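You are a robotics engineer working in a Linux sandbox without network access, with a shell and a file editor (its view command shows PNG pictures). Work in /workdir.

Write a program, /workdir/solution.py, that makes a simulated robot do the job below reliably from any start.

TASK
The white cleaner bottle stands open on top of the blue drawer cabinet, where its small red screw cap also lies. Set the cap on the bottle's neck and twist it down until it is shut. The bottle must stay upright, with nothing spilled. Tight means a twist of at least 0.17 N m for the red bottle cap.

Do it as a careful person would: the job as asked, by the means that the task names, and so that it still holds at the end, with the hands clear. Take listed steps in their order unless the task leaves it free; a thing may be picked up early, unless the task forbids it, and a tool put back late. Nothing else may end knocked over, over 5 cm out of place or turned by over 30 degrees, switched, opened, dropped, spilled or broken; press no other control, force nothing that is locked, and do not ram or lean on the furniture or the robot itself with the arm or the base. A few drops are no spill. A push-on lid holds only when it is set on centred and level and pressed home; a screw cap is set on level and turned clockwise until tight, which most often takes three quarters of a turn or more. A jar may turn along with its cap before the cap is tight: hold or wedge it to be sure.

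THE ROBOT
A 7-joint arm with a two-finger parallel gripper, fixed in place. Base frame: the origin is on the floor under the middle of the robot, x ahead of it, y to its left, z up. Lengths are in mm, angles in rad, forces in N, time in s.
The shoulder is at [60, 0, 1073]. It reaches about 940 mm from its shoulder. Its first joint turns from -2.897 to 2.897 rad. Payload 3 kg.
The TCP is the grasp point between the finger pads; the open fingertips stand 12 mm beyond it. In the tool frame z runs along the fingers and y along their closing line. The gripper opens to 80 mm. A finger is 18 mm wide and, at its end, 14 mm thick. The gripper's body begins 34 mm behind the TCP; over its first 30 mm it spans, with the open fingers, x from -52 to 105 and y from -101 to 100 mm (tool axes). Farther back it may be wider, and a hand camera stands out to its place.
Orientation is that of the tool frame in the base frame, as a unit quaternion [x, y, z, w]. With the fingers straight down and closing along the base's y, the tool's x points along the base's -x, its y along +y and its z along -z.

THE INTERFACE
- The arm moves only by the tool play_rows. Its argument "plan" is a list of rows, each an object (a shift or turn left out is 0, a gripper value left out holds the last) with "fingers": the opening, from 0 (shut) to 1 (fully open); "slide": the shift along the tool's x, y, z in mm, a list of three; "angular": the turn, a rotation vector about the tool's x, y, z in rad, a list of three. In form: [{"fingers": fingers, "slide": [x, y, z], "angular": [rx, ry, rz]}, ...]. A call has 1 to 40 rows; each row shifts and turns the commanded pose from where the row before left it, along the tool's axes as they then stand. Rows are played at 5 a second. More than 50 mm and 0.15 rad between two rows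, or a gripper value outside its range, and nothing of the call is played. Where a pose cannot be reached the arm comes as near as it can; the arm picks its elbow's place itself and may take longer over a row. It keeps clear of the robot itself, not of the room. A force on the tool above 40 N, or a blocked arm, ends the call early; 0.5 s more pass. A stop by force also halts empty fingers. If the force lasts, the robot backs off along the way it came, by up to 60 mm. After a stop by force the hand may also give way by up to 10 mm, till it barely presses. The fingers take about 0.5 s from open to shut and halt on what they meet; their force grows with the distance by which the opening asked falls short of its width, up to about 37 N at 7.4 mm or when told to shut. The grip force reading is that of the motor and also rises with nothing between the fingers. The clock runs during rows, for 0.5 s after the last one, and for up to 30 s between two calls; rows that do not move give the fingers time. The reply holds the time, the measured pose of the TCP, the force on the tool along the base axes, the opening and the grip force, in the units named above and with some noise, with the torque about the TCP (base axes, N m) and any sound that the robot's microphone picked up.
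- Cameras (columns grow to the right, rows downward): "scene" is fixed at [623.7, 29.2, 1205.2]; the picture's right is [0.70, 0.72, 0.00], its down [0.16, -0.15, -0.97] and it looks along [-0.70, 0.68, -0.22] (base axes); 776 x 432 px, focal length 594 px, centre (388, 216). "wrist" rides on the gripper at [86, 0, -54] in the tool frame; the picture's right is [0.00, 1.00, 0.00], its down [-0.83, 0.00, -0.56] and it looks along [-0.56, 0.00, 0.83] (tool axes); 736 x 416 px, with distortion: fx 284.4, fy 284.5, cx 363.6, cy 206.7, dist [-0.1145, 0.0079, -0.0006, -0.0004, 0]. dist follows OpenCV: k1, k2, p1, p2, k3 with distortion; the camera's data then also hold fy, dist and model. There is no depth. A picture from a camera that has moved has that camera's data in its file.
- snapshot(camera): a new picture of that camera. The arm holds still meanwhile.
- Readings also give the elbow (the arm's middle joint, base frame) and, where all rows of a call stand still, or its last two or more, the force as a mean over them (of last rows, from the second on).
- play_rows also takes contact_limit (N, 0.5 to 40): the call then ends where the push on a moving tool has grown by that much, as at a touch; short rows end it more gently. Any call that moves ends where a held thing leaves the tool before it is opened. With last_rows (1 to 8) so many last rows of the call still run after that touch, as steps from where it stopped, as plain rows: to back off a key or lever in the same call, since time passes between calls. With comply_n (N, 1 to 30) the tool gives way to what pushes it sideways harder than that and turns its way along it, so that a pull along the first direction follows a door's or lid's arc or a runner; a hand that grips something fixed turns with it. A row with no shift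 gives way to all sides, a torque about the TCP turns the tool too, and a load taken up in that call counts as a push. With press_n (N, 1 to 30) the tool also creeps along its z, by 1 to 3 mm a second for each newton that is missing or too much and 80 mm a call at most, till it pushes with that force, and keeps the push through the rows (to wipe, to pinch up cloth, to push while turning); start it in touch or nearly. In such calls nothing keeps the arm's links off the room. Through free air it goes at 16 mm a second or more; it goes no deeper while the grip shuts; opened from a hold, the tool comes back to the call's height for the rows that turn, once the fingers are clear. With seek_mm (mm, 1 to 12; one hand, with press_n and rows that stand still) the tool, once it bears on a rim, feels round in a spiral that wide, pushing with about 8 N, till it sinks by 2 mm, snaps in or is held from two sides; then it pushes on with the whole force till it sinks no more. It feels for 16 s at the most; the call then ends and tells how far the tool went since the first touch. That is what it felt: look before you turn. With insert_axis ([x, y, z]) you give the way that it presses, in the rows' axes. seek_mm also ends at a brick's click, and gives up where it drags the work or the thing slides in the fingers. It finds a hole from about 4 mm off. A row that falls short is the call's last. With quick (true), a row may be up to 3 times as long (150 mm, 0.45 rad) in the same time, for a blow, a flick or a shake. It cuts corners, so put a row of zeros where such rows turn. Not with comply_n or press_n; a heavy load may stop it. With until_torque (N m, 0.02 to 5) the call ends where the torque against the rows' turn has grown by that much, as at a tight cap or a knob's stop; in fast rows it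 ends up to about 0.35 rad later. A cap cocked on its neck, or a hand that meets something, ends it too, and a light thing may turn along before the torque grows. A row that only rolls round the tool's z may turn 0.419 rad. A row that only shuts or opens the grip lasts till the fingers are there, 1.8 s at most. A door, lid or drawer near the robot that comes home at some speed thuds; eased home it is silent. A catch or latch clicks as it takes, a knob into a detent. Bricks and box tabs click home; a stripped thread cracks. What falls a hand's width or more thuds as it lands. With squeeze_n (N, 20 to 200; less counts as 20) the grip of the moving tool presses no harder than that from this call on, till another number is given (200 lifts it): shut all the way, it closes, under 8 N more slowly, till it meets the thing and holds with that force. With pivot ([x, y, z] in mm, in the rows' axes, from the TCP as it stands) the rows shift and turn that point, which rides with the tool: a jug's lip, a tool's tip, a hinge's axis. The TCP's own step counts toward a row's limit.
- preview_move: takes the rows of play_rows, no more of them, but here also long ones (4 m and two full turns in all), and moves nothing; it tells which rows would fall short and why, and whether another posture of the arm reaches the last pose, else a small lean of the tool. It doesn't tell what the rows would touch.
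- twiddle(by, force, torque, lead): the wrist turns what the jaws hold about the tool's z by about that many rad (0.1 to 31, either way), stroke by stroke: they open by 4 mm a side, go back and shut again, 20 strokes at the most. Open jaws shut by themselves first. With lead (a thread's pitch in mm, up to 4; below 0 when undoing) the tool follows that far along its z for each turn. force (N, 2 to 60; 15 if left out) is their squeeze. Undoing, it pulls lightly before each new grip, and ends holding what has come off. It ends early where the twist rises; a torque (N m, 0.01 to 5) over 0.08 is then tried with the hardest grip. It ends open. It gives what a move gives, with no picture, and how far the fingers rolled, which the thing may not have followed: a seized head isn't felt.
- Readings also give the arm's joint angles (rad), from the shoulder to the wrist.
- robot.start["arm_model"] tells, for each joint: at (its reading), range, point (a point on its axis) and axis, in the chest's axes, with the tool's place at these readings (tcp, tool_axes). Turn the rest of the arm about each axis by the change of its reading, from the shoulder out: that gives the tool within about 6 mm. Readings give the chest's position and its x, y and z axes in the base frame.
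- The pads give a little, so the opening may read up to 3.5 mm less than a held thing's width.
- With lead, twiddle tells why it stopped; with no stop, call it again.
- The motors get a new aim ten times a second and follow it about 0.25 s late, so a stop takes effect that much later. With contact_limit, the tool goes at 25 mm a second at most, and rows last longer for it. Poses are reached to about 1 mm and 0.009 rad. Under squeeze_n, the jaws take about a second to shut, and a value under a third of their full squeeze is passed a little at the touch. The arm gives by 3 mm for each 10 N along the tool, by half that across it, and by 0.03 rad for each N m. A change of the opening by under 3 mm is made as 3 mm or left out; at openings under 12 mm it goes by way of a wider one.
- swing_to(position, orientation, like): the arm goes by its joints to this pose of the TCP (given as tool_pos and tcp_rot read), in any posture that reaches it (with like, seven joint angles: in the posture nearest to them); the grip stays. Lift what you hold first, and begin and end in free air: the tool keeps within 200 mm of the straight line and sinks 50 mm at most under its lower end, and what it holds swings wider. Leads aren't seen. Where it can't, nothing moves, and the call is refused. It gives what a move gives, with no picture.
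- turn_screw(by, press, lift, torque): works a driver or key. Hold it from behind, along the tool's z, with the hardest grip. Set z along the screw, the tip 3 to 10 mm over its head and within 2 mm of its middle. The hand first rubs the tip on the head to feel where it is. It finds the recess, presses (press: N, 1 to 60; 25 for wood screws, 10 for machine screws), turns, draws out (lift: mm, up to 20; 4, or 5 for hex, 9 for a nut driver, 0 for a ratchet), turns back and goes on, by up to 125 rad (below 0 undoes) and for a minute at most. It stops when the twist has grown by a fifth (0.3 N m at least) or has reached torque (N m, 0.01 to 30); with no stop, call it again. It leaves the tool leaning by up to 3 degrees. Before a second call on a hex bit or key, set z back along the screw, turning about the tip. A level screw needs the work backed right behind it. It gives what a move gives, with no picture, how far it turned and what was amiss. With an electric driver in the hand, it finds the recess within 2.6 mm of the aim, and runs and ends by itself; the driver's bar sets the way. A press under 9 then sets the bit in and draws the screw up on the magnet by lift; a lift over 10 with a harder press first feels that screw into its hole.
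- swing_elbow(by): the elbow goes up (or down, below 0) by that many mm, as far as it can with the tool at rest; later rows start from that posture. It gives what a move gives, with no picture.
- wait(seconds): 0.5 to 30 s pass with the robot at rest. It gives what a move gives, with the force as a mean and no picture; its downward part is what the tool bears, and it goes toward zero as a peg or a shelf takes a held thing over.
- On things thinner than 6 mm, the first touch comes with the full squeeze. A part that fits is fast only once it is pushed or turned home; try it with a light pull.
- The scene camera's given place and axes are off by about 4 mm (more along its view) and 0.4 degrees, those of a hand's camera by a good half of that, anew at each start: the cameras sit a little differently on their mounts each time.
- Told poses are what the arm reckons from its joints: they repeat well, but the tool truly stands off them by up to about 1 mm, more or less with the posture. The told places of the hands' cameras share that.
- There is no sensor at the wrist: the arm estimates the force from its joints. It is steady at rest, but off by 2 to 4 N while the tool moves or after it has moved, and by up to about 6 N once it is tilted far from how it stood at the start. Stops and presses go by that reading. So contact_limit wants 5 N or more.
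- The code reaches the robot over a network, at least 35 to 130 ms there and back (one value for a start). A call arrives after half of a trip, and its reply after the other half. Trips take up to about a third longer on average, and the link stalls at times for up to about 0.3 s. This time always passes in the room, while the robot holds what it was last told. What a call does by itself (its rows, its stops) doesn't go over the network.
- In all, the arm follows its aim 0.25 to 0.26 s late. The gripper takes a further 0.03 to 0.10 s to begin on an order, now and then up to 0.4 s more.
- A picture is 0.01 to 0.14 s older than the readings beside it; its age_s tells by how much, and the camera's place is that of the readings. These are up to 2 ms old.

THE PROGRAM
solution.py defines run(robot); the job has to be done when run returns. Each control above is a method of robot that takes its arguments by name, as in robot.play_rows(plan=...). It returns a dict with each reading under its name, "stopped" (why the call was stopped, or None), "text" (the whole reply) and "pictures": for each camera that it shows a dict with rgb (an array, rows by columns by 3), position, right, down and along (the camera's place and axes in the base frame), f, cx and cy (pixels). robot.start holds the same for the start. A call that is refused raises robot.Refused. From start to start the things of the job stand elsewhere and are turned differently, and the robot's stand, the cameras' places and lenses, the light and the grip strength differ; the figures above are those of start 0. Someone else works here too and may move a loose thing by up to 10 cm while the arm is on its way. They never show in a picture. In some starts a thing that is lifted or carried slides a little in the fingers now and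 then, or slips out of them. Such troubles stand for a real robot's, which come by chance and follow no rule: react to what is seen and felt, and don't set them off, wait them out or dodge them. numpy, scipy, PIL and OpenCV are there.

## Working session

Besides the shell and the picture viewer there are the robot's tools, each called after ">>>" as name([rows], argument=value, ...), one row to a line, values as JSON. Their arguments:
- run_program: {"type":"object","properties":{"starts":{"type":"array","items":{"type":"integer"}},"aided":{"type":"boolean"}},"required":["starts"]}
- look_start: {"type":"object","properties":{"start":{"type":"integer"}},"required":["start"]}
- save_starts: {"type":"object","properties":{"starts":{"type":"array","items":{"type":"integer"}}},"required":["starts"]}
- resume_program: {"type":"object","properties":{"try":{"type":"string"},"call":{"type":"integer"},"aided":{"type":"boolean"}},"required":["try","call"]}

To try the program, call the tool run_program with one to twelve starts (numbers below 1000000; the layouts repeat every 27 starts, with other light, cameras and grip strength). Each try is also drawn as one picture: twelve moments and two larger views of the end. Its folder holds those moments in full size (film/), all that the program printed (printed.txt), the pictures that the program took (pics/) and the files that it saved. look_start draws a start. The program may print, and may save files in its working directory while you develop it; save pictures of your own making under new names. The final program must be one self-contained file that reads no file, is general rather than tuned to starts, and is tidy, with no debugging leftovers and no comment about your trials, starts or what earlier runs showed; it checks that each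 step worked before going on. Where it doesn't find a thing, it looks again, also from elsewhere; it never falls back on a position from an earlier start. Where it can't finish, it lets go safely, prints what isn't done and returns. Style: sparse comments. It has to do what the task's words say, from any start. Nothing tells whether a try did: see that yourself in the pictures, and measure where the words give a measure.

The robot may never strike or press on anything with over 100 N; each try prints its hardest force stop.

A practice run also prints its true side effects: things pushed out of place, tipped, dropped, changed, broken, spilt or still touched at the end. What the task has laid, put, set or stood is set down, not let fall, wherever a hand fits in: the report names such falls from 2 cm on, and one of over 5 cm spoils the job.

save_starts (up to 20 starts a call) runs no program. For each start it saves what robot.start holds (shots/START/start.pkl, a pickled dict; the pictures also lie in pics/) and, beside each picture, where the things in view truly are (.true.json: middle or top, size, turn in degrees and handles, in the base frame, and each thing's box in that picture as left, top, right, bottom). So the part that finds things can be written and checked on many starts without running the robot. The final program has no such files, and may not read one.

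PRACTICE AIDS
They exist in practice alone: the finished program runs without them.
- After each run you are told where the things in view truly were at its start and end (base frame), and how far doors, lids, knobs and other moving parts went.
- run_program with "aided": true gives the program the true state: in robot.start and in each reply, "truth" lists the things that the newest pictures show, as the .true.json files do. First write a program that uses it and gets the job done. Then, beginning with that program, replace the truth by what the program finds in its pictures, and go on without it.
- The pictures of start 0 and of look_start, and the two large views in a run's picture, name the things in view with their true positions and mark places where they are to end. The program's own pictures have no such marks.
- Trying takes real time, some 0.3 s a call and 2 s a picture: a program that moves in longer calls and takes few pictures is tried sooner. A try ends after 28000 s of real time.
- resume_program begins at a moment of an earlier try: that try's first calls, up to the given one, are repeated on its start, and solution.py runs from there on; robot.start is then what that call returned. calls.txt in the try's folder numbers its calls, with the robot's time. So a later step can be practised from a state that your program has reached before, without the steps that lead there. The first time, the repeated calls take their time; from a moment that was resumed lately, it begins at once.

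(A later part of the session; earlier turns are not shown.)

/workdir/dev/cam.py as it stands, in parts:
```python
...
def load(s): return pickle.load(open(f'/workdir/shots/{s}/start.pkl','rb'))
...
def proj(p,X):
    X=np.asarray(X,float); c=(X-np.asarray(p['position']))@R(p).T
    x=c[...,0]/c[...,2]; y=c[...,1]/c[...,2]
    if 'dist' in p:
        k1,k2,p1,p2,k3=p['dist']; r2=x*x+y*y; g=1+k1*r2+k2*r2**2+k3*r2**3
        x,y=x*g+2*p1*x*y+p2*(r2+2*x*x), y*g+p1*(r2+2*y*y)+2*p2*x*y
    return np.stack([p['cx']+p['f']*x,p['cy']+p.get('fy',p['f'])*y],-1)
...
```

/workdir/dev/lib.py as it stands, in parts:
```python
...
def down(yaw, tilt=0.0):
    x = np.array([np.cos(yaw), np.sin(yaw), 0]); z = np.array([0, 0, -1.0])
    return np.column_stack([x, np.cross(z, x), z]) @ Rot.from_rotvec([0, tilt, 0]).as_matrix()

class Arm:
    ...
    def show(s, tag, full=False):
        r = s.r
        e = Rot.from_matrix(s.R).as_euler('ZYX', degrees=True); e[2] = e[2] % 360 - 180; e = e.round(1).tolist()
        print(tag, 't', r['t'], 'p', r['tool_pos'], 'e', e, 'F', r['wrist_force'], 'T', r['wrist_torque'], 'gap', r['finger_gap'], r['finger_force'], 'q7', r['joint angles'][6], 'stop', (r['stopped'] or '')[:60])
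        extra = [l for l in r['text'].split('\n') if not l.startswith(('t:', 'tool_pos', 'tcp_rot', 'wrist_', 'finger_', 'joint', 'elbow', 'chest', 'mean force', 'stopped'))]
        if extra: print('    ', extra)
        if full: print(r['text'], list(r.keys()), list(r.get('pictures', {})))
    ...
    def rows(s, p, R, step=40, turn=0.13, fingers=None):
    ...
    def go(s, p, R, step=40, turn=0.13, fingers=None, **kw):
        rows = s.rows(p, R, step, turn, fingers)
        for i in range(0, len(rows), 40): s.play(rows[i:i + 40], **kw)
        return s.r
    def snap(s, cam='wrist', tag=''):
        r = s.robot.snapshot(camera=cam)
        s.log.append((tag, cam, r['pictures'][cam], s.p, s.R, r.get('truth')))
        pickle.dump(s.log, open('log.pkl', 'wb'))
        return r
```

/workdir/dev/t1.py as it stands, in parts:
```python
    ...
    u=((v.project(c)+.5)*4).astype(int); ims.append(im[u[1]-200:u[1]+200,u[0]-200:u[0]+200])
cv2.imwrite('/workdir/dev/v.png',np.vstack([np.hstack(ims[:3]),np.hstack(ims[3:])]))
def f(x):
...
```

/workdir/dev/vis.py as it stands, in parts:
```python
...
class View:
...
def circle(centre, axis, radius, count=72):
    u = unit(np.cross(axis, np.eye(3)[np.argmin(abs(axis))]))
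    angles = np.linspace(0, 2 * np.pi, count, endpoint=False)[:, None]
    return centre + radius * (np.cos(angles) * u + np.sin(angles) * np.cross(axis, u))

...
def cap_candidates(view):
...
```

>>> run_program(starts=[12,24,6,7,4,5], aided=true)

```text
start 12: the program ran to its end; ended at 7 s after 8 calls; force stops 0; side effects: none; picture: runs/011_start12/film.png
truly, at the start (base frame, mm): cleaner bottle middle [425.0, 402.0, 874.0], turned -147.0 degrees; steel dish middle [396.0, 509.0, 825.0], turned -135.0 degrees
truly, at the end (base frame, mm): cleaner bottle middle [425.0, 402.0, 874.0], turned -147.0 degrees; steel dish middle [396.0, 509.0, 825.0], turned -135.0 degrees
[0.527, -0.44, 0.038, 2.293, 0.017, 1.288, 0.555]
there t 2.0 p [235.1, 337.5, 1200.1] e [-179.9, 0.1, 0.0] F [1.0, -1.4, -1.0] T [0.16, -0.01, -0.16] gap 80.0 0.1 q7 0.909 stop 
look t 3.3 p [236.0, 336.6, 1200.0] e [-157.6, -0.1, -0.0] F [0.1, -1.6, -0.8] T [0.31, -0.07, -0.05] gap 80.0 0.1 q7 0.553 stop 
look t 5.2 p [235.5, 336.8, 1199.8] e [-117.3, -0.3, -0.0] F [1.7, -0.5, -0.2] T [0.17, 0.11, -0.04] gap 80.0 0.0 q7 -0.077 stop 
look t 7.1 p [235.7, 336.9, 1200.6] e [-77.3, 0.3, 0.4] F [1.2, -0.9, -0.5] T [0.31, 0.16, -0.18] gap 80.0 0.0 q7 -0.717 stop

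start 24: the program ran to its end; ended at 8 s after 8 calls; force stops 0; side effects: none; picture: runs/011_start24/film.png
truly, at the start (base frame, mm): cleaner bottle middle [337.0, 383.0, 874.0], turned -168.0 degrees
truly, at the end (base frame, mm): cleaner bottle middle [337.0, 383.0, 874.0], turned -168.0 degrees; steel dish middle [293.0, 477.0, 825.0], turned -135.0 degrees
[0.319, -0.635, 0.024, 2.59, 0.014, 1.187, 0.333]
there t 2.6 p [193.0, 356.2, 1200.0] e [180.0, 0.1, 0.0] F [0.7, 1.4, -1.6] T [-0.13, 0.19, 0.02] gap 80.1 0.1 q7 0.913 stop 
look t 3.9 p [193.5, 355.9, 1200.2] e [-150.2, 0.0, 0.0] F [2.5, 1.0, 0.4] T [-0.08, 0.38, -0.28] gap 80.1 0.1 q7 0.452 stop 
look t 5.8 p [193.6, 356.0, 1200.0] e [-110.8, 0.0, 0.0] F [1.1, -0.3, 0.0] T [-0.03, 0.16, -0.04] gap 80.1 0.0 q7 -0.164 stop 
look t 7.7 p [194.1, 355.6, 1199.9] e [-70.5, -0.2, -0.0] F [-0.6, 0.2, -1.1] T [-0.02, 0.09, -0.01] gap 80.1 0.1 q7 -0.805 stop

start 6: the program ran to its end; ended at 5 s after 8 calls; force stops 0; side effects: none; picture: runs/011_start6/film.png
truly, at the start (base frame, mm): cleaner bottle middle [18.0, 820.0, 874.0], turned 132.0 degrees
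truly, at the end (base frame, mm): cleaner bottle middle [18.0, 820.0, 874.0], turned 132.0 degrees
[0.997, -0.782, 0.902, 2.34, 0.599, 1.391, 1.607]
there t 2.0 p [-64.9, 364.8, 1154.0] e [180.0, -0.2, 0.1] F [0.0, 0.6, 0.0] T [-0.16, -0.1, 0.02] gap 80.0 0.0 q7 1.115 stop 
     ["out of reach, approached as far as the arm can: row 3 (row 3: the arm would meet the robot's body; short by 9.0 mm and 0.0 rad)"]
look t 2.8 p [-65.4, 364.4, 1154.0] e [180.0, -0.1, 0.1] F [-0.2, 0.5, 0.0] T [-0.1, -0.07, -0.01] gap 80.0 0.1 q7 1.117 stop 
     ["out of reach, approached as far as the arm can: row 1 (row 1: the arm would meet the robot's body; short by 22.0 mm and 0.122 rad)"]
look t 3.7 p [-65.4, 364.4, 1154.0] e [180.0, -0.1, 0.1] F [-0.2, 0.5, 0.0] T [-0.08, -0.07, -0.01] gap 80.0 0.1 q7 1.117 stop 
     ["out of reach, approached as far as the arm can: row 1 (row 1: the arm would meet the robot's body; short by 13.0 mm and 0.122 rad)"]
look t 4.6 p [-65.4, 364.4, 1154.0] e [180.0, -0.1, 0.1] F [-0.2, 0.5, 0.1] T [-0.09, -0.08, -0.01] gap 80.0 0.1 q7 1.117 stop 
     ["out of reach, approached as far as the arm can: row 1 (row 1: the arm would meet the robot's body; short by 8.0 mm and 0.122 rad)"]

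start 7: the program ran to its end; ended at 5 s after 8 calls; force stops 0; side effects: none; picture: runs/011_start7/film.png
truly, at the start (base frame, mm): cleaner bottle middle [26.0, 685.0, 874.0], turned 126.0 degrees
truly, at the end (base frame, mm): cleaner bottle middle [26.0, 685.0, 874.0], turned 126.0 degrees
[1.19, -0.593, 0.831, 2.18, 0.431, 1.405, 1.852]
there t 2.4 p [-63.6, 355.8, 1181.1] e [180.0, -0.2, 0.0] F [-2.0, -0.9, -1.0] T [-0.02, -0.29, -0.01] gap 80.0 0.1 q7 1.164 stop 
     ["out of reach, approached as far as the arm can: row 4 (row 4: the arm would meet the robot's body; short by 9.0 mm and 0.0 rad)"]
look t 3.1 p [-63.7, 355.7, 1181.1] e [180.0, 0.0, 0.1] F [-1.8, -1.3, -0.4] T [0.02, -0.28, 0.03] gap 80.0 0.0 q7 1.166 stop 
     ["out of reach, approached as far as the arm can: row 1 (row 1: the arm would meet the robot's body; short by 35.0 mm and 0.087 rad)"]
look t 3.9 p [-63.7, 355.7, 1181.1] e [180.0, 0.0, 0.1] F [-1.7, -1.3, -0.4] T [0.02, -0.27, 0.03] gap 80.0 0.1 q7 1.166 stop 
     ["out of reach, approached as far as the arm can: row 1 (row 1: the arm would meet the robot's body; short by 24.0 mm and 0.122 rad)"]
look t 4.8 p [-63.7, 355.7, 1181.1] e [180.0, 0.0, 0.1] F [-1.8, -1.4, -0.3] T [0.03, -0.27, 0.03] gap 80.0 0.1 q7 1.166 stop 
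     ["out of reach, approached as far as the arm can: row 1 (row 1: the arm would meet the robot's body; short by 15.0 mm and 0.122 rad)"]

start 4: the program ran to its end; ended at 8 s after 8 calls; force stops 0; side effects: none; picture: runs/011_start4/film.png
truly, at the start (base frame, mm): cleaner bottle middle [461.0, 665.0, 874.0], turned 94.0 degrees; sponge middle [-90.0, 630.0, 736.0]; blue wiping cloth middle [292.0, 532.0, 801.0], its own corners [[166.0, 410.0, 801.0], [405.0, 405.0, 802.0], [412.0, 647.0, 801.0], [173.0, 651.0, 801.0]], 100% lying open
truly, at the end (base frame, mm): cleaner bottle middle [461.0, 665.0, 874.0], turned 94.0 degrees; blue wiping cloth middle [292.0, 532.0, 801.0], its own corners [[166.0, 410.0, 801.0], [405.0, 405.0, 802.0], [412.0, 647.0, 801.0], [173.0, 651.0, 801.0]], 100% lying open
[0.45, -0.415, 1.14, 2.117, 0.398, 1.232, 1.415]
there t 2.0 p [192.0, 355.7, 1200.0] e [-179.9, -0.1, -0.2] F [-0.9, 0.8, -1.2] T [-0.03, -0.1, -0.08] gap 80.0 0.1 q7 0.902 stop 
look t 3.5 p [191.6, 357.0, 1200.5] e [-150.5, -0.2, 0.3] F [-0.3, -0.1, -2.0] T [-0.01, -0.05, -0.04] gap 80.0 0.1 q7 0.454 stop 
look t 5.4 p [190.8, 356.7, 1199.1] e [-110.1, -0.0, -0.2] F [-0.1, -0.8, -1.7] T [0.22, -0.11, -0.1] gap 80.0 0.0 q7 -0.178 stop 
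look t 7.3 p [191.1, 356.4, 1201.3] e [-70.0, 0.1, 0.2] F [-0.6, 0.8, -0.7] T [-0.01, -0.14, -0.13] gap 80.0 0.1 q7 -0.808 stop

start 5: the program ran to its end; ended at 7 s after 8 calls; force stops 0; side effects: none; picture: runs/011_start5/film.png
truly, at the start (base frame, mm): cleaner bottle middle [233.0, 717.0, 874.0], turned 64.0 degrees; blue wiping cloth middle [342.0, 532.0, 801.0], its own corners [[216.0, 410.0, 801.0], [455.0, 405.0, 802.0], [462.0, 647.0, 801.0], [223.0, 651.0, 801.0]], 100% lying open
truly, at the end (base frame, mm): cleaner bottle middle [233.0, 717.0, 874.0], turned 64.0 degrees
[0.091, -0.888, 0.649, 2.485, 0.494, 1.45, 0.469]
there t 1.6 p [106.4, 376.9, 1199.6] e [-180.0, 0.0, 0.2] F [-0.9, -0.8, 0.5] T [0.27, -0.17, -0.24] gap 79.9 0.0 q7 0.949 stop 
look t 3.4 p [107.8, 377.4, 1200.3] e [-136.7, 0.0, -0.4] F [-0.2, 0.1, 0.1] T [0.32, -0.16, -0.24] gap 79.9 0.0 q7 0.305 stop 
look t 5.2 p [105.7, 377.0, 1199.5] e [-97.4, 0.1, -0.1] F [-0.5, -0.1, -0.4] T [0.21, -0.1, -0.07] gap 79.9 0.0 q7 -0.286 stop 
look t 7.0 p [107.5, 377.3, 1200.3] e [-56.9, -0.3, 0.0] F [-1.4, 1.0, 0.3] T [0.17, -0.09, -0.04] gap 79.9 0.0 q7 -0.911 stop
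```

```bash
cd /workdir; tail -3 runs/011_start6/calls.txt; cat > dev/e8.py <<'E'
def run(robot):
    a = Arm(robot); print(robot.start['text'])
    for d in ([30,0,0],[-30,0,0],[0,30,0],[0,-30,0],[0,0,30],[0,0,-30],[3,0,0],[-3,0,0],[0,3,0],[0,0,0]):
        print(d, robot.preview_move(plan=a.rows(a.p + d, a.R))['text'][:300])
    r = robot.preview_move(plan=a.rows([100, 380, 1200], a.R)); print({k: v for k, v in r.items() if k != 'pictures'})
    try:
        a.r = robot.swing_to(position=[100, 380, 1200], orientation=[0, 1, 0, 0]); a.show('swing'); print(a.r['joint angles'], a.r['elbow'])
    except robot.Refused as e: print('refused', e)
E
cat dev/lib.py dev/e8.py > solution.py; python3 - <<'E'
import sys; sys.path.insert(0,'/workdir/dev')
from cam import *
for s in range(27): print(s, load(s)['joint angles'], load(s)['elbow'])
E
```

```text
6 4.6 s play_rows
7 4.7 s snapshot
8 4.8 s snapshot
0 [0.518, -0.229, 1.145, 1.93, 0.215, 1.312, 1.599] [-9.9, 45.9, 1389.2]
1 [0.787, -0.279, 0.021, 2.166, 0.007, 1.255, 0.808] [52.9, -4.1, 1399.1]
2 [0.845, -0.332, 0.002, 2.405, 0.0, 1.07, 0.845] [43.1, -19.1, 1399.0]
3 [0.721, -0.361, 0.0, 2.346, 0.0, 1.159, 0.721] [33.9, -22.9, 1398.1]
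4 [0.45, -0.415, 1.14, 2.117, 0.398, 1.232, 1.415] [-59.1, 26.0, 1376.2]
5 [0.091, -0.888, 0.649, 2.485, 0.494, 1.45, 0.469] [-148.0, 31.0, 1323.0]
6 [0.997, -0.782, 0.902, 2.34, 0.599, 1.391, 1.607] [-96.0, -121.9, 1332.9]
7 [1.19, -0.593, 0.831, 2.18, 0.431, 1.405, 1.852] [-45.1, -98.0, 1366.0]
8 [1.318, -0.463, 0.463, 2.302, 0.211, 1.265, 1.672] [6.0, -62.9, 1389.1]
9 [0.948, -0.747, 1.059, 2.347, 0.663, 1.29, 1.651] [-105.9, -108.0, 1331.8]
10 [1.29, -0.593, 0.187, 2.485, 0.11, 1.243, 1.41] [15.0, -101.0, 1379.9]
11 [0.789, -0.255, 0.03, 2.232, 0.009, 1.164, 0.815] [58.1, 2.0, 1400.0]
12 [0.527, -0.44, 0.038, 2.293, 0.017, 1.288, 0.555] [6.0, -28.0, 1394.0]
13 [1.274, -0.237, 0.157, 2.033, 0.038, 1.342, 1.419] [49.2, 9.1, 1399.1]
14 [0.834, -0.197, 0.017, 2.227, 0.003, 1.112, 0.85] [71.9, 15.0, 1399.1]
15 [1.087, -0.485, 0.443, 2.286, 0.209, 1.306, 1.431] [-8.8, -56.0, 1387.2]
16 [1.314, -0.372, 0.506, 2.377, 0.199, 1.101, 1.7] [8.9, -35.9, 1394.1]
17 [1.342, -0.553, 0.438, 2.499, 0.246, 1.166, 1.623] [3.1, -91.8, 1381.2]
18 [1.1, -0.26, 0.661, 2.07, 0.166, 1.281, 1.696] [6.0, 6.8, 1395.1]
19 [0.808, -0.332, 0.0, 2.382, 0.002, 1.093, 0.808] [42.8, -18.0, 1398.9]
20 [0.66, -0.394, 0.026, 2.299, 0.012, 1.237, 0.679] [23.1, -26.0, 1396.1]
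21 [1.117, -0.508, 0.471, 2.391, 0.237, 1.22, 1.454] [-13.0, -64.1, 1384.9]
22 [1.056, -0.134, 0.007, 2.101, 0.0, 1.175, 1.061] [79.0, 35.1, 1397.0]
23 [1.08, -0.073, 0.03, 2.131, 0.003, 1.084, 1.108] [86.0, 52.9, 1393.9]
24 [0.319, -0.635, 0.024, 2.59, 0.014, 1.187, 0.333] [-56.1, -36.0, 1376.0]
25 [1.229, -0.077, 0.016, 1.984, 0.002, 1.234, 1.243] [77.8, 55.1, 1394.0]
26 [0.946, -0.791, 1.026, 2.278, 0.668, 1.393, 1.669] [-111.0, -116.1, 1326.0]
```

>>> resume_program(try="011_start6", call=1, aided=true)

```text
start 6: the program ran to its end; ended at 3 s after 12 calls; force stops 0; side effects: none; picture: runs/012_start6/film.png
truly, at the start (base frame, mm): cleaner bottle middle [18.0, 820.0, 874.0], turned 132.0 degrees
truly, at the end (base frame, mm): cleaner bottle middle [18.0, 820.0, 874.0], turned 132.0 degrees
t: 2.0
tool_pos: [-64.9, 364.8, 1154.0]
tcp_rot: [0.0, 1.0, -0.001, -0.002]
wrist_force: [0.0, 0.6, 0.0]
wrist_torque: [-0.16, -0.1, 0.02]
finger_gap: 80.0
finger_force: 0.0
joint angles: [0.492, -1.182, 0.895, 2.313, 0.826, 1.744, 1.115]
elbow: [-210.9, -72.0, 1241.2]
out of reach, approached as far as the arm can: row 3 (row 3: the arm would meet the robot's body; short by 9.0 mm and 0.0 rad)
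joints allow a turn about the tool's z of: [1.222, 0.0]
chest position: [0.1, -0.1, 1073.1]
chest axes: [[1.0, 0.0, -0.0001], [0.0, 1.0, -0.0001], [0.0001, 0.0001, 1.0]]
[30, 0, 0] would fall short: row 1 (row 1: the arm would meet the robot's body; short by 30.0 mm and 0.0 rad; another posture of the arm reaches the last pose)
[-30, 0, 0] every row is in reach
[0, 30, 0] every row is in reach
[0, -30, 0] every row is in reach
[0, 0, 30] every row is in reach
[0, 0, -30] every row is in reach
[3, 0, 0] every row is in reach
[-3, 0, 0] every row is in reach
[0, 3, 0] every row is in reach
[0, 0, 0] every row is in reach
{'stopped': None, 'text': "would fall short: row 1, 2, 3, 4, 5 (row 1: the arm would meet the robot's body; short by 34.0 mm and 0.0 rad; another posture of the arm reaches the last pose)", 'would fall short': "row 1, 2, 3, 4, 5 (row 1: the arm would meet the robot's body; short by 34.0 mm and 0.0 rad; another posture of the arm reaches the last pose)", 'truth': [{'name': 'cleaner bottle', 'centre': [18.0, 820.0, 874.0], 'size': [56.0, 56.0, 148.0], 'yaw': 132.0, 'tilt': 0, 'foot_top_z': [800.0, 948.0]}]}
refused it found no way there; nothing moved
```

View /workdir/runs/011_start6/film.png

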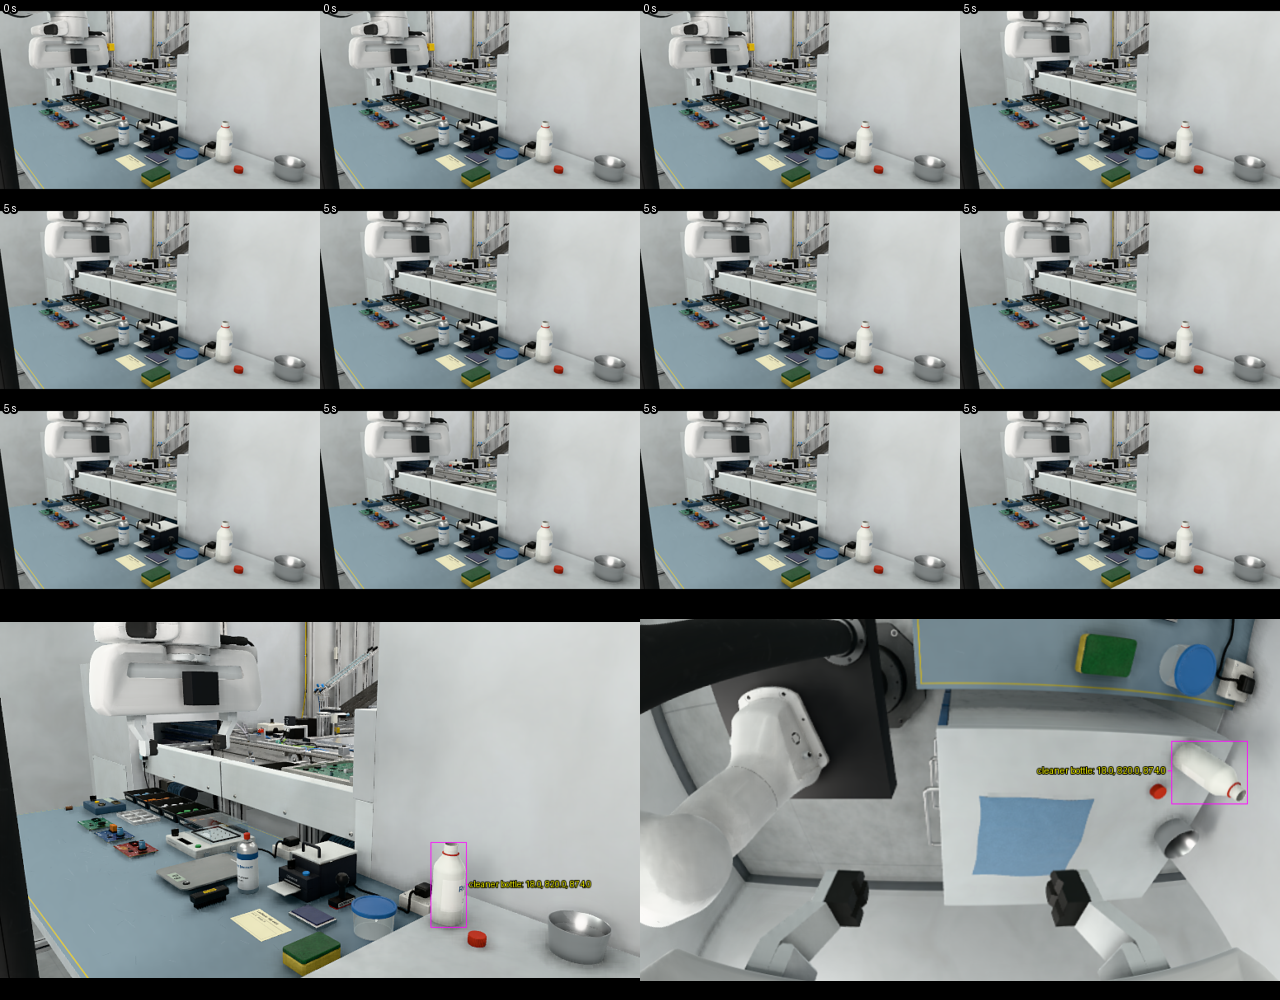

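```bash
cd /workdir; cat > dev/e7.py <<'E'
import pickle
def run(robot):
    a = Arm(robot)
    def q(tag): print(tag, a.r['t'], a.r['tool_pos'], a.r['joint angles'], a.r['elbow'], [l[:120] for l in a.r['text'].split('\n') if 'reach' in l or 'elbow ' in l])
    c = sorted([(e + (1 if k < 90 else 0), p) for v in robot.start['pictures'].values() for e, p, k in cap_candidates(View(v))], key=lambda i: i[0])[0][1]
    az = np.arctan2(c[1], c[0] - 60)
    p = np.array([60 + 400 * np.cos(az), 400 * np.sin(az), 1200])
    try:
        a.r = robot.swing_to(position=p.tolist(), orientation=Rot.from_matrix(down(az + np.pi - 0.7)).as_quat().tolist(), like=[az, -0.5, 0, 2.2, 0, 1.4, 0.7]); q('swing')
    except robot.Refused as e: print('refused', e)
    for w in (0.7, 0, -0.7):
        a.go(p, down(az + np.pi - w)); q('look'); a.snap(tag='over')
    a.snap('scene', 'over')
    a.go([60 + 700 * np.cos(az), 700 * np.sin(az), 1020], a.R); q('out')
    a.r = robot.swing_elbow(by=200); q('elbow')
    a.go(p, a.R); q('in')
    a.r = robot.swing_elbow(by=200); q('elbow')
E
cat dev/lib.py dev/vis.py dev/e7.py > solution.py
```

```text
(no output)
```

>>> run_program(starts=[6,7,26,1], aided=true)

```text
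start 6: the program ran to its end; ended at 9 s after 12 calls; force stops 0; side effects: none; picture: runs/013_start6/film.png
truly, at the start (base frame, mm): cleaner bottle middle [18.0, 820.0, 874.0], turned 132.0 degrees
truly, at the end (base frame, mm): cleaner bottle middle [18.0, 820.0, 874.0], turned 132.0 degrees
refused it found no way there; nothing moved
look 2.4 [-67.6, 371.0, 1153.1] [0.349, -1.328, 0.906, 2.278, 0.93, 1.874, 0.71] [-238.9, -39.0, 1199.2] ["out of reach, approached as far as the arm can: row 3 (row 3: the arm would meet the robot's body; short by 12.0 mm and "]
look 3.3 [-67.8, 370.8, 1153.2] [0.349, -1.328, 0.908, 2.278, 0.929, 1.873, 0.714] [-239.1, -40.0, 1197.9] ["out of reach, approached as far as the arm can: row 1 (row 1: the arm would meet the robot's body; short by 16.0 mm and "]
look 5.1 [-57.2, 373.5, 1156.2] [-0.017, -1.695, 0.782, 2.224, 1.126, 2.258, 0.333] [-260.1, 64.0, 1091.9] ["out of reach, approached as far as the arm can: row 2 (row 2: the arm would meet the robot's body; short by 9.0 mm and 0"]
out 6.1 [-57.2, 373.5, 1156.2] [-0.017, -1.695, 0.782, 2.224, 1.126, 2.258, 0.335] [-260.1, 64.0, 1091.9] ["out of reach, approached as far as the arm can: row 1 (row 1: the arm would meet the robot's body; short by 39.0 mm and "]
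elbow 7.0 [-57.2, 373.5, 1156.2] [-0.017, -1.695, 0.782, 2.224, 1.126, 2.258, 0.335] [-260.1, 64.0, 1091.9] ['out of reach, approached as far as the arm can: row 1']
in 7.8 [-57.2, 373.5, 1156.2] [-0.017, -1.695, 0.782, 2.224, 1.126, 2.258, 0.335] [-260.1, 64.0, 1091.9] ["out of reach, approached as far as the arm can: row 1 (row 1: the arm would meet the robot's body; short by 37.0 mm and "]
elbow 8.7 [-57.2, 373.5, 1156.2] [-0.017, -1.695, 0.782, 2.224, 1.126, 2.258, 0.335] [-260.1, 64.0, 1091.9] ['out of reach, approached as far as the arm can: row 1']

start 7: the program ran to its end; ended at 9 s after 12 calls; force stops 0; side effects: none; picture: runs/013_start7/film.png
truly, at the start (base frame, mm): cleaner bottle middle [26.0, 685.0, 874.0], turned 126.0 degrees
truly, at the end (base frame, mm): cleaner bottle middle [26.0, 685.0, 874.0], turned 126.0 degrees; blue wiping cloth middle [242.0, 482.0, 801.0], its own corners [[116.0, 360.0, 801.0], [355.0, 355.0, 802.0], [362.0, 597.0, 801.0], [123.0, 601.0, 801.0]], 100% lying open
refused it found no way there; nothing moved
look 2.6 [-69.5, 361.9, 1179.9] [0.527, -1.129, 0.853, 2.262, 0.771, 1.756, 0.962] [-197.9, -78.1, 1257.0] ["out of reach, approached as far as the arm can: row 4 (row 4: the arm would meet the robot's body; short by 17.0 mm and "]
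look 3.4 [-70.0, 361.8, 1180.0] [0.529, -1.131, 0.853, 2.26, 0.77, 1.754, 0.963] [-197.9, -79.1, 1256.9] ["out of reach, approached as far as the arm can: row 1 (row 1: the arm would meet the robot's body; short by 28.0 mm and "]
look 4.2 [-70.0, 361.9, 1180.0] [0.529, -1.129, 0.853, 2.26, 0.77, 1.754, 0.963] [-197.9, -79.1, 1256.9] ["out of reach, approached as far as the arm can: row 1 (row 1: the arm would meet the robot's body; short by 18.0 mm and "]
out 6.5 [18.7, 438.3, 1139.5] [-0.243, -1.648, 0.876, 2.143, 1.22, 2.189, 0.475] [-234.1, 138.1, 1101.1] ["out of reach, approached as far as the arm can: row 4 (row 4: the arm would meet the robot's body; short by 27.0 mm and "]
elbow 7.4 [18.6, 438.3, 1139.7] [-0.243, -1.649, 0.874, 2.143, 1.22, 2.187, 0.475] [-235.0, 137.9, 1101.0] ['out of reach, approached as far as the arm can: row 1']
in 8.1 [18.6, 438.3, 1139.8] [-0.243, -1.649, 0.874, 2.143, 1.22, 2.187, 0.475] [-235.0, 137.9, 1101.0] ["out of reach, approached as far as the arm can: row 1 (row 1: the arm would meet the robot's body; short by 37.0 mm and "]
elbow 9.0 [18.6, 438.3, 1139.8] [-0.243, -1.649, 0.874, 2.143, 1.22, 2.187, 0.475] [-235.0, 137.9, 1101.0] ['out of reach, approached as far as the arm can: row 1']

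start 26: the program ran to its end; ended at 9 s after 12 calls; force stops 0; side effects: none; picture: runs/013_start26/film.png
truly, at the start (base frame, mm): cleaner bottle middle [216.0, 797.0, 874.0], turned 1.0 degrees
truly, at the end (base frame, mm): cleaner bottle middle [216.0, 797.0, 874.0], turned 1.0 degrees; blue wiping cloth middle [242.0, 532.0, 801.0], its own corners [[116.0, 410.0, 801.0], [355.0, 405.0, 802.0], [362.0, 647.0, 801.0], [123.0, 651.0, 801.0]], 100% lying open; red bottle cap middle [199.0, 720.0, 808.0], turned 0.0 degrees; sponge middle [-140.0, 630.0, 736.0]
refused it found no way there; nothing moved
look 2.6 [-66.0, 370.0, 1150.2] [0.288, -1.401, 0.897, 2.279, 0.976, 1.943, 0.688] [-249.2, -24.1, 1177.1] ["out of reach, approached as far as the arm can: row 4 (row 4: the arm would meet the robot's body; short by 10.0 mm and "]
look 3.4 [-66.5, 370.0, 1150.1] [0.288, -1.403, 0.897, 2.278, 0.976, 1.943, 0.691] [-248.9, -23.9, 1176.0] ["out of reach, approached as far as the arm can: row 1 (row 1: the arm would meet the robot's body; short by 23.0 mm and "]
look 4.2 [-66.5, 370.0, 1150.2] [0.288, -1.403, 0.897, 2.278, 0.976, 1.943, 0.691] [-248.9, -23.9, 1176.0] ["out of reach, approached as far as the arm can: row 1 (row 1: the arm would meet the robot's body; short by 15.0 mm and "]
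out 6.2 [17.4, 475.2, 1107.9] [-0.192, -1.538, 1.025, 2.108, 1.239, 2.023, 0.468] [-235.0, 129.1, 1125.8] ["out of reach, approached as far as the arm can: row 4 (row 4: the arm would meet the robot's body; short by 15.0 mm and "]
elbow 7.0 [17.8, 475.3, 1107.8] [-0.19, -1.539, 1.025, 2.112, 1.241, 2.019, 0.469] [-236.0, 129.1, 1126.1] ['out of reach, approached as far as the arm can: row 1']
in 7.8 [19.8, 474.0, 1109.2] [-0.192, -1.536, 1.021, 2.112, 1.236, 2.021, 0.464] [-235.0, 128.9, 1126.9] ["out of reach, approached as far as the arm can: row 1 (row 1: the arm would meet the robot's body; short by 31.0 mm and "]
elbow 8.6 [19.7, 474.0, 1109.1] [-0.192, -1.538, 1.021, 2.112, 1.236, 2.021, 0.464] [-235.0, 128.9, 1126.9] ['out of reach, approached as far as the arm can: row 1']

start 1: the program ran to its end; ended at 13 s after 12 calls; force stops 0; side effects: none; picture: runs/013_start1/film.png
truly, at the start (base frame, mm): cleaner bottle middle [45.0, 755.0, 874.0], turned -135.0 degrees; blue wiping cloth middle [242.0, 482.0, 801.0], its own corners [[116.0, 360.0, 801.0], [355.0, 355.0, 802.0], [362.0, 597.0, 801.0], [123.0, 601.0, 801.0]], 100% lying open
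truly, at the end (base frame, mm): cleaner bottle middle [45.0, 755.0, 874.0], turned -135.0 degrees; blue wiping cloth middle [242.0, 482.0, 801.0], its own corners [[116.0, 360.0, 801.0], [355.0, 355.0, 802.0], [362.0, 597.0, 801.0], [123.0, 601.0, 801.0]], 100% lying open
truly, parts that move: top cabinet drawer slides from 0 (shut) to 420 (open) mm: 0 at the start, 0 to 0 on the way, 0 at the end
swing 1.9 [113.8, 396.4, 1200.2] [1.426, -0.503, 0.009, 2.239, 0.002, 1.407, 0.695] [47.9, -79.0, 1389.9] []
look 2.7 [113.7, 396.0, 1198.8] [1.424, -0.508, 0.009, 2.248, 0.007, 1.396, 0.693] [46.8, -81.0, 1388.8] []
look 4.6 [114.0, 397.2, 1201.4] [1.532, -0.501, -0.077, 2.234, -0.037, 1.41, 0.035] [63.0, -80.0, 1390.1] []
look 6.5 [114.2, 396.2, 1199.6] [1.672, -0.513, -0.187, 2.241, -0.094, 1.41, -0.611] [83.9, -82.9, 1388.2] []
out 9.2 [155.2, 693.6, 1022.0] [1.625, 0.531, -0.243, 1.461, 0.131, 1.173, -0.768] [67.0, 230.0, 1305.1] []
elbow 10.1 [154.6, 693.4, 1021.8] [1.627, 0.527, -0.243, 1.466, 0.131, 1.166, -0.766] [67.0, 228.9, 1306.1] ['out of reach, approached as far as the arm can: row 1']
in 12.5 [115.3, 395.8, 1198.5] [1.679, -0.518, -0.194, 2.246, -0.099, 1.403, -0.606] [85.1, -84.1, 1388.0] []
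elbow 13.4 [115.4, 396.6, 1198.8] [1.679, -0.513, -0.195, 2.241, -0.098, 1.408, -0.606] [84.9, -82.0, 1388.1] ['out of reach, approached as far as the arm can: row 1']
```

```bash
cd /workdir; python3 - <<'E'
import sys; sys.path.insert(0,'/workdir/dev')
from cam import *
ims=[]
for s in (13,19,3,26,16,34):
    d=load(s); p=d['pictures']['scene']; im=np.ascontiguousarray(p['rgb'][:,:,::-1])
    for z in range(750,1700,100):
        u=proj(p,[-141,155,z]).round().astype(int); cv2.circle(im,tuple(u.tolist()),2,(0,255,255),-1); cv2.putText(im,str(z),(int(u[0])+8,int(u[1])),0,0.35,(0,0,255),1)
    ims.append(im)
cv2.imwrite('/workdir/dev/v.png',np.vstack([np.hstack(ims[i:i+2]) for i in (0,2)]))
E
```

```text
(no output)
```

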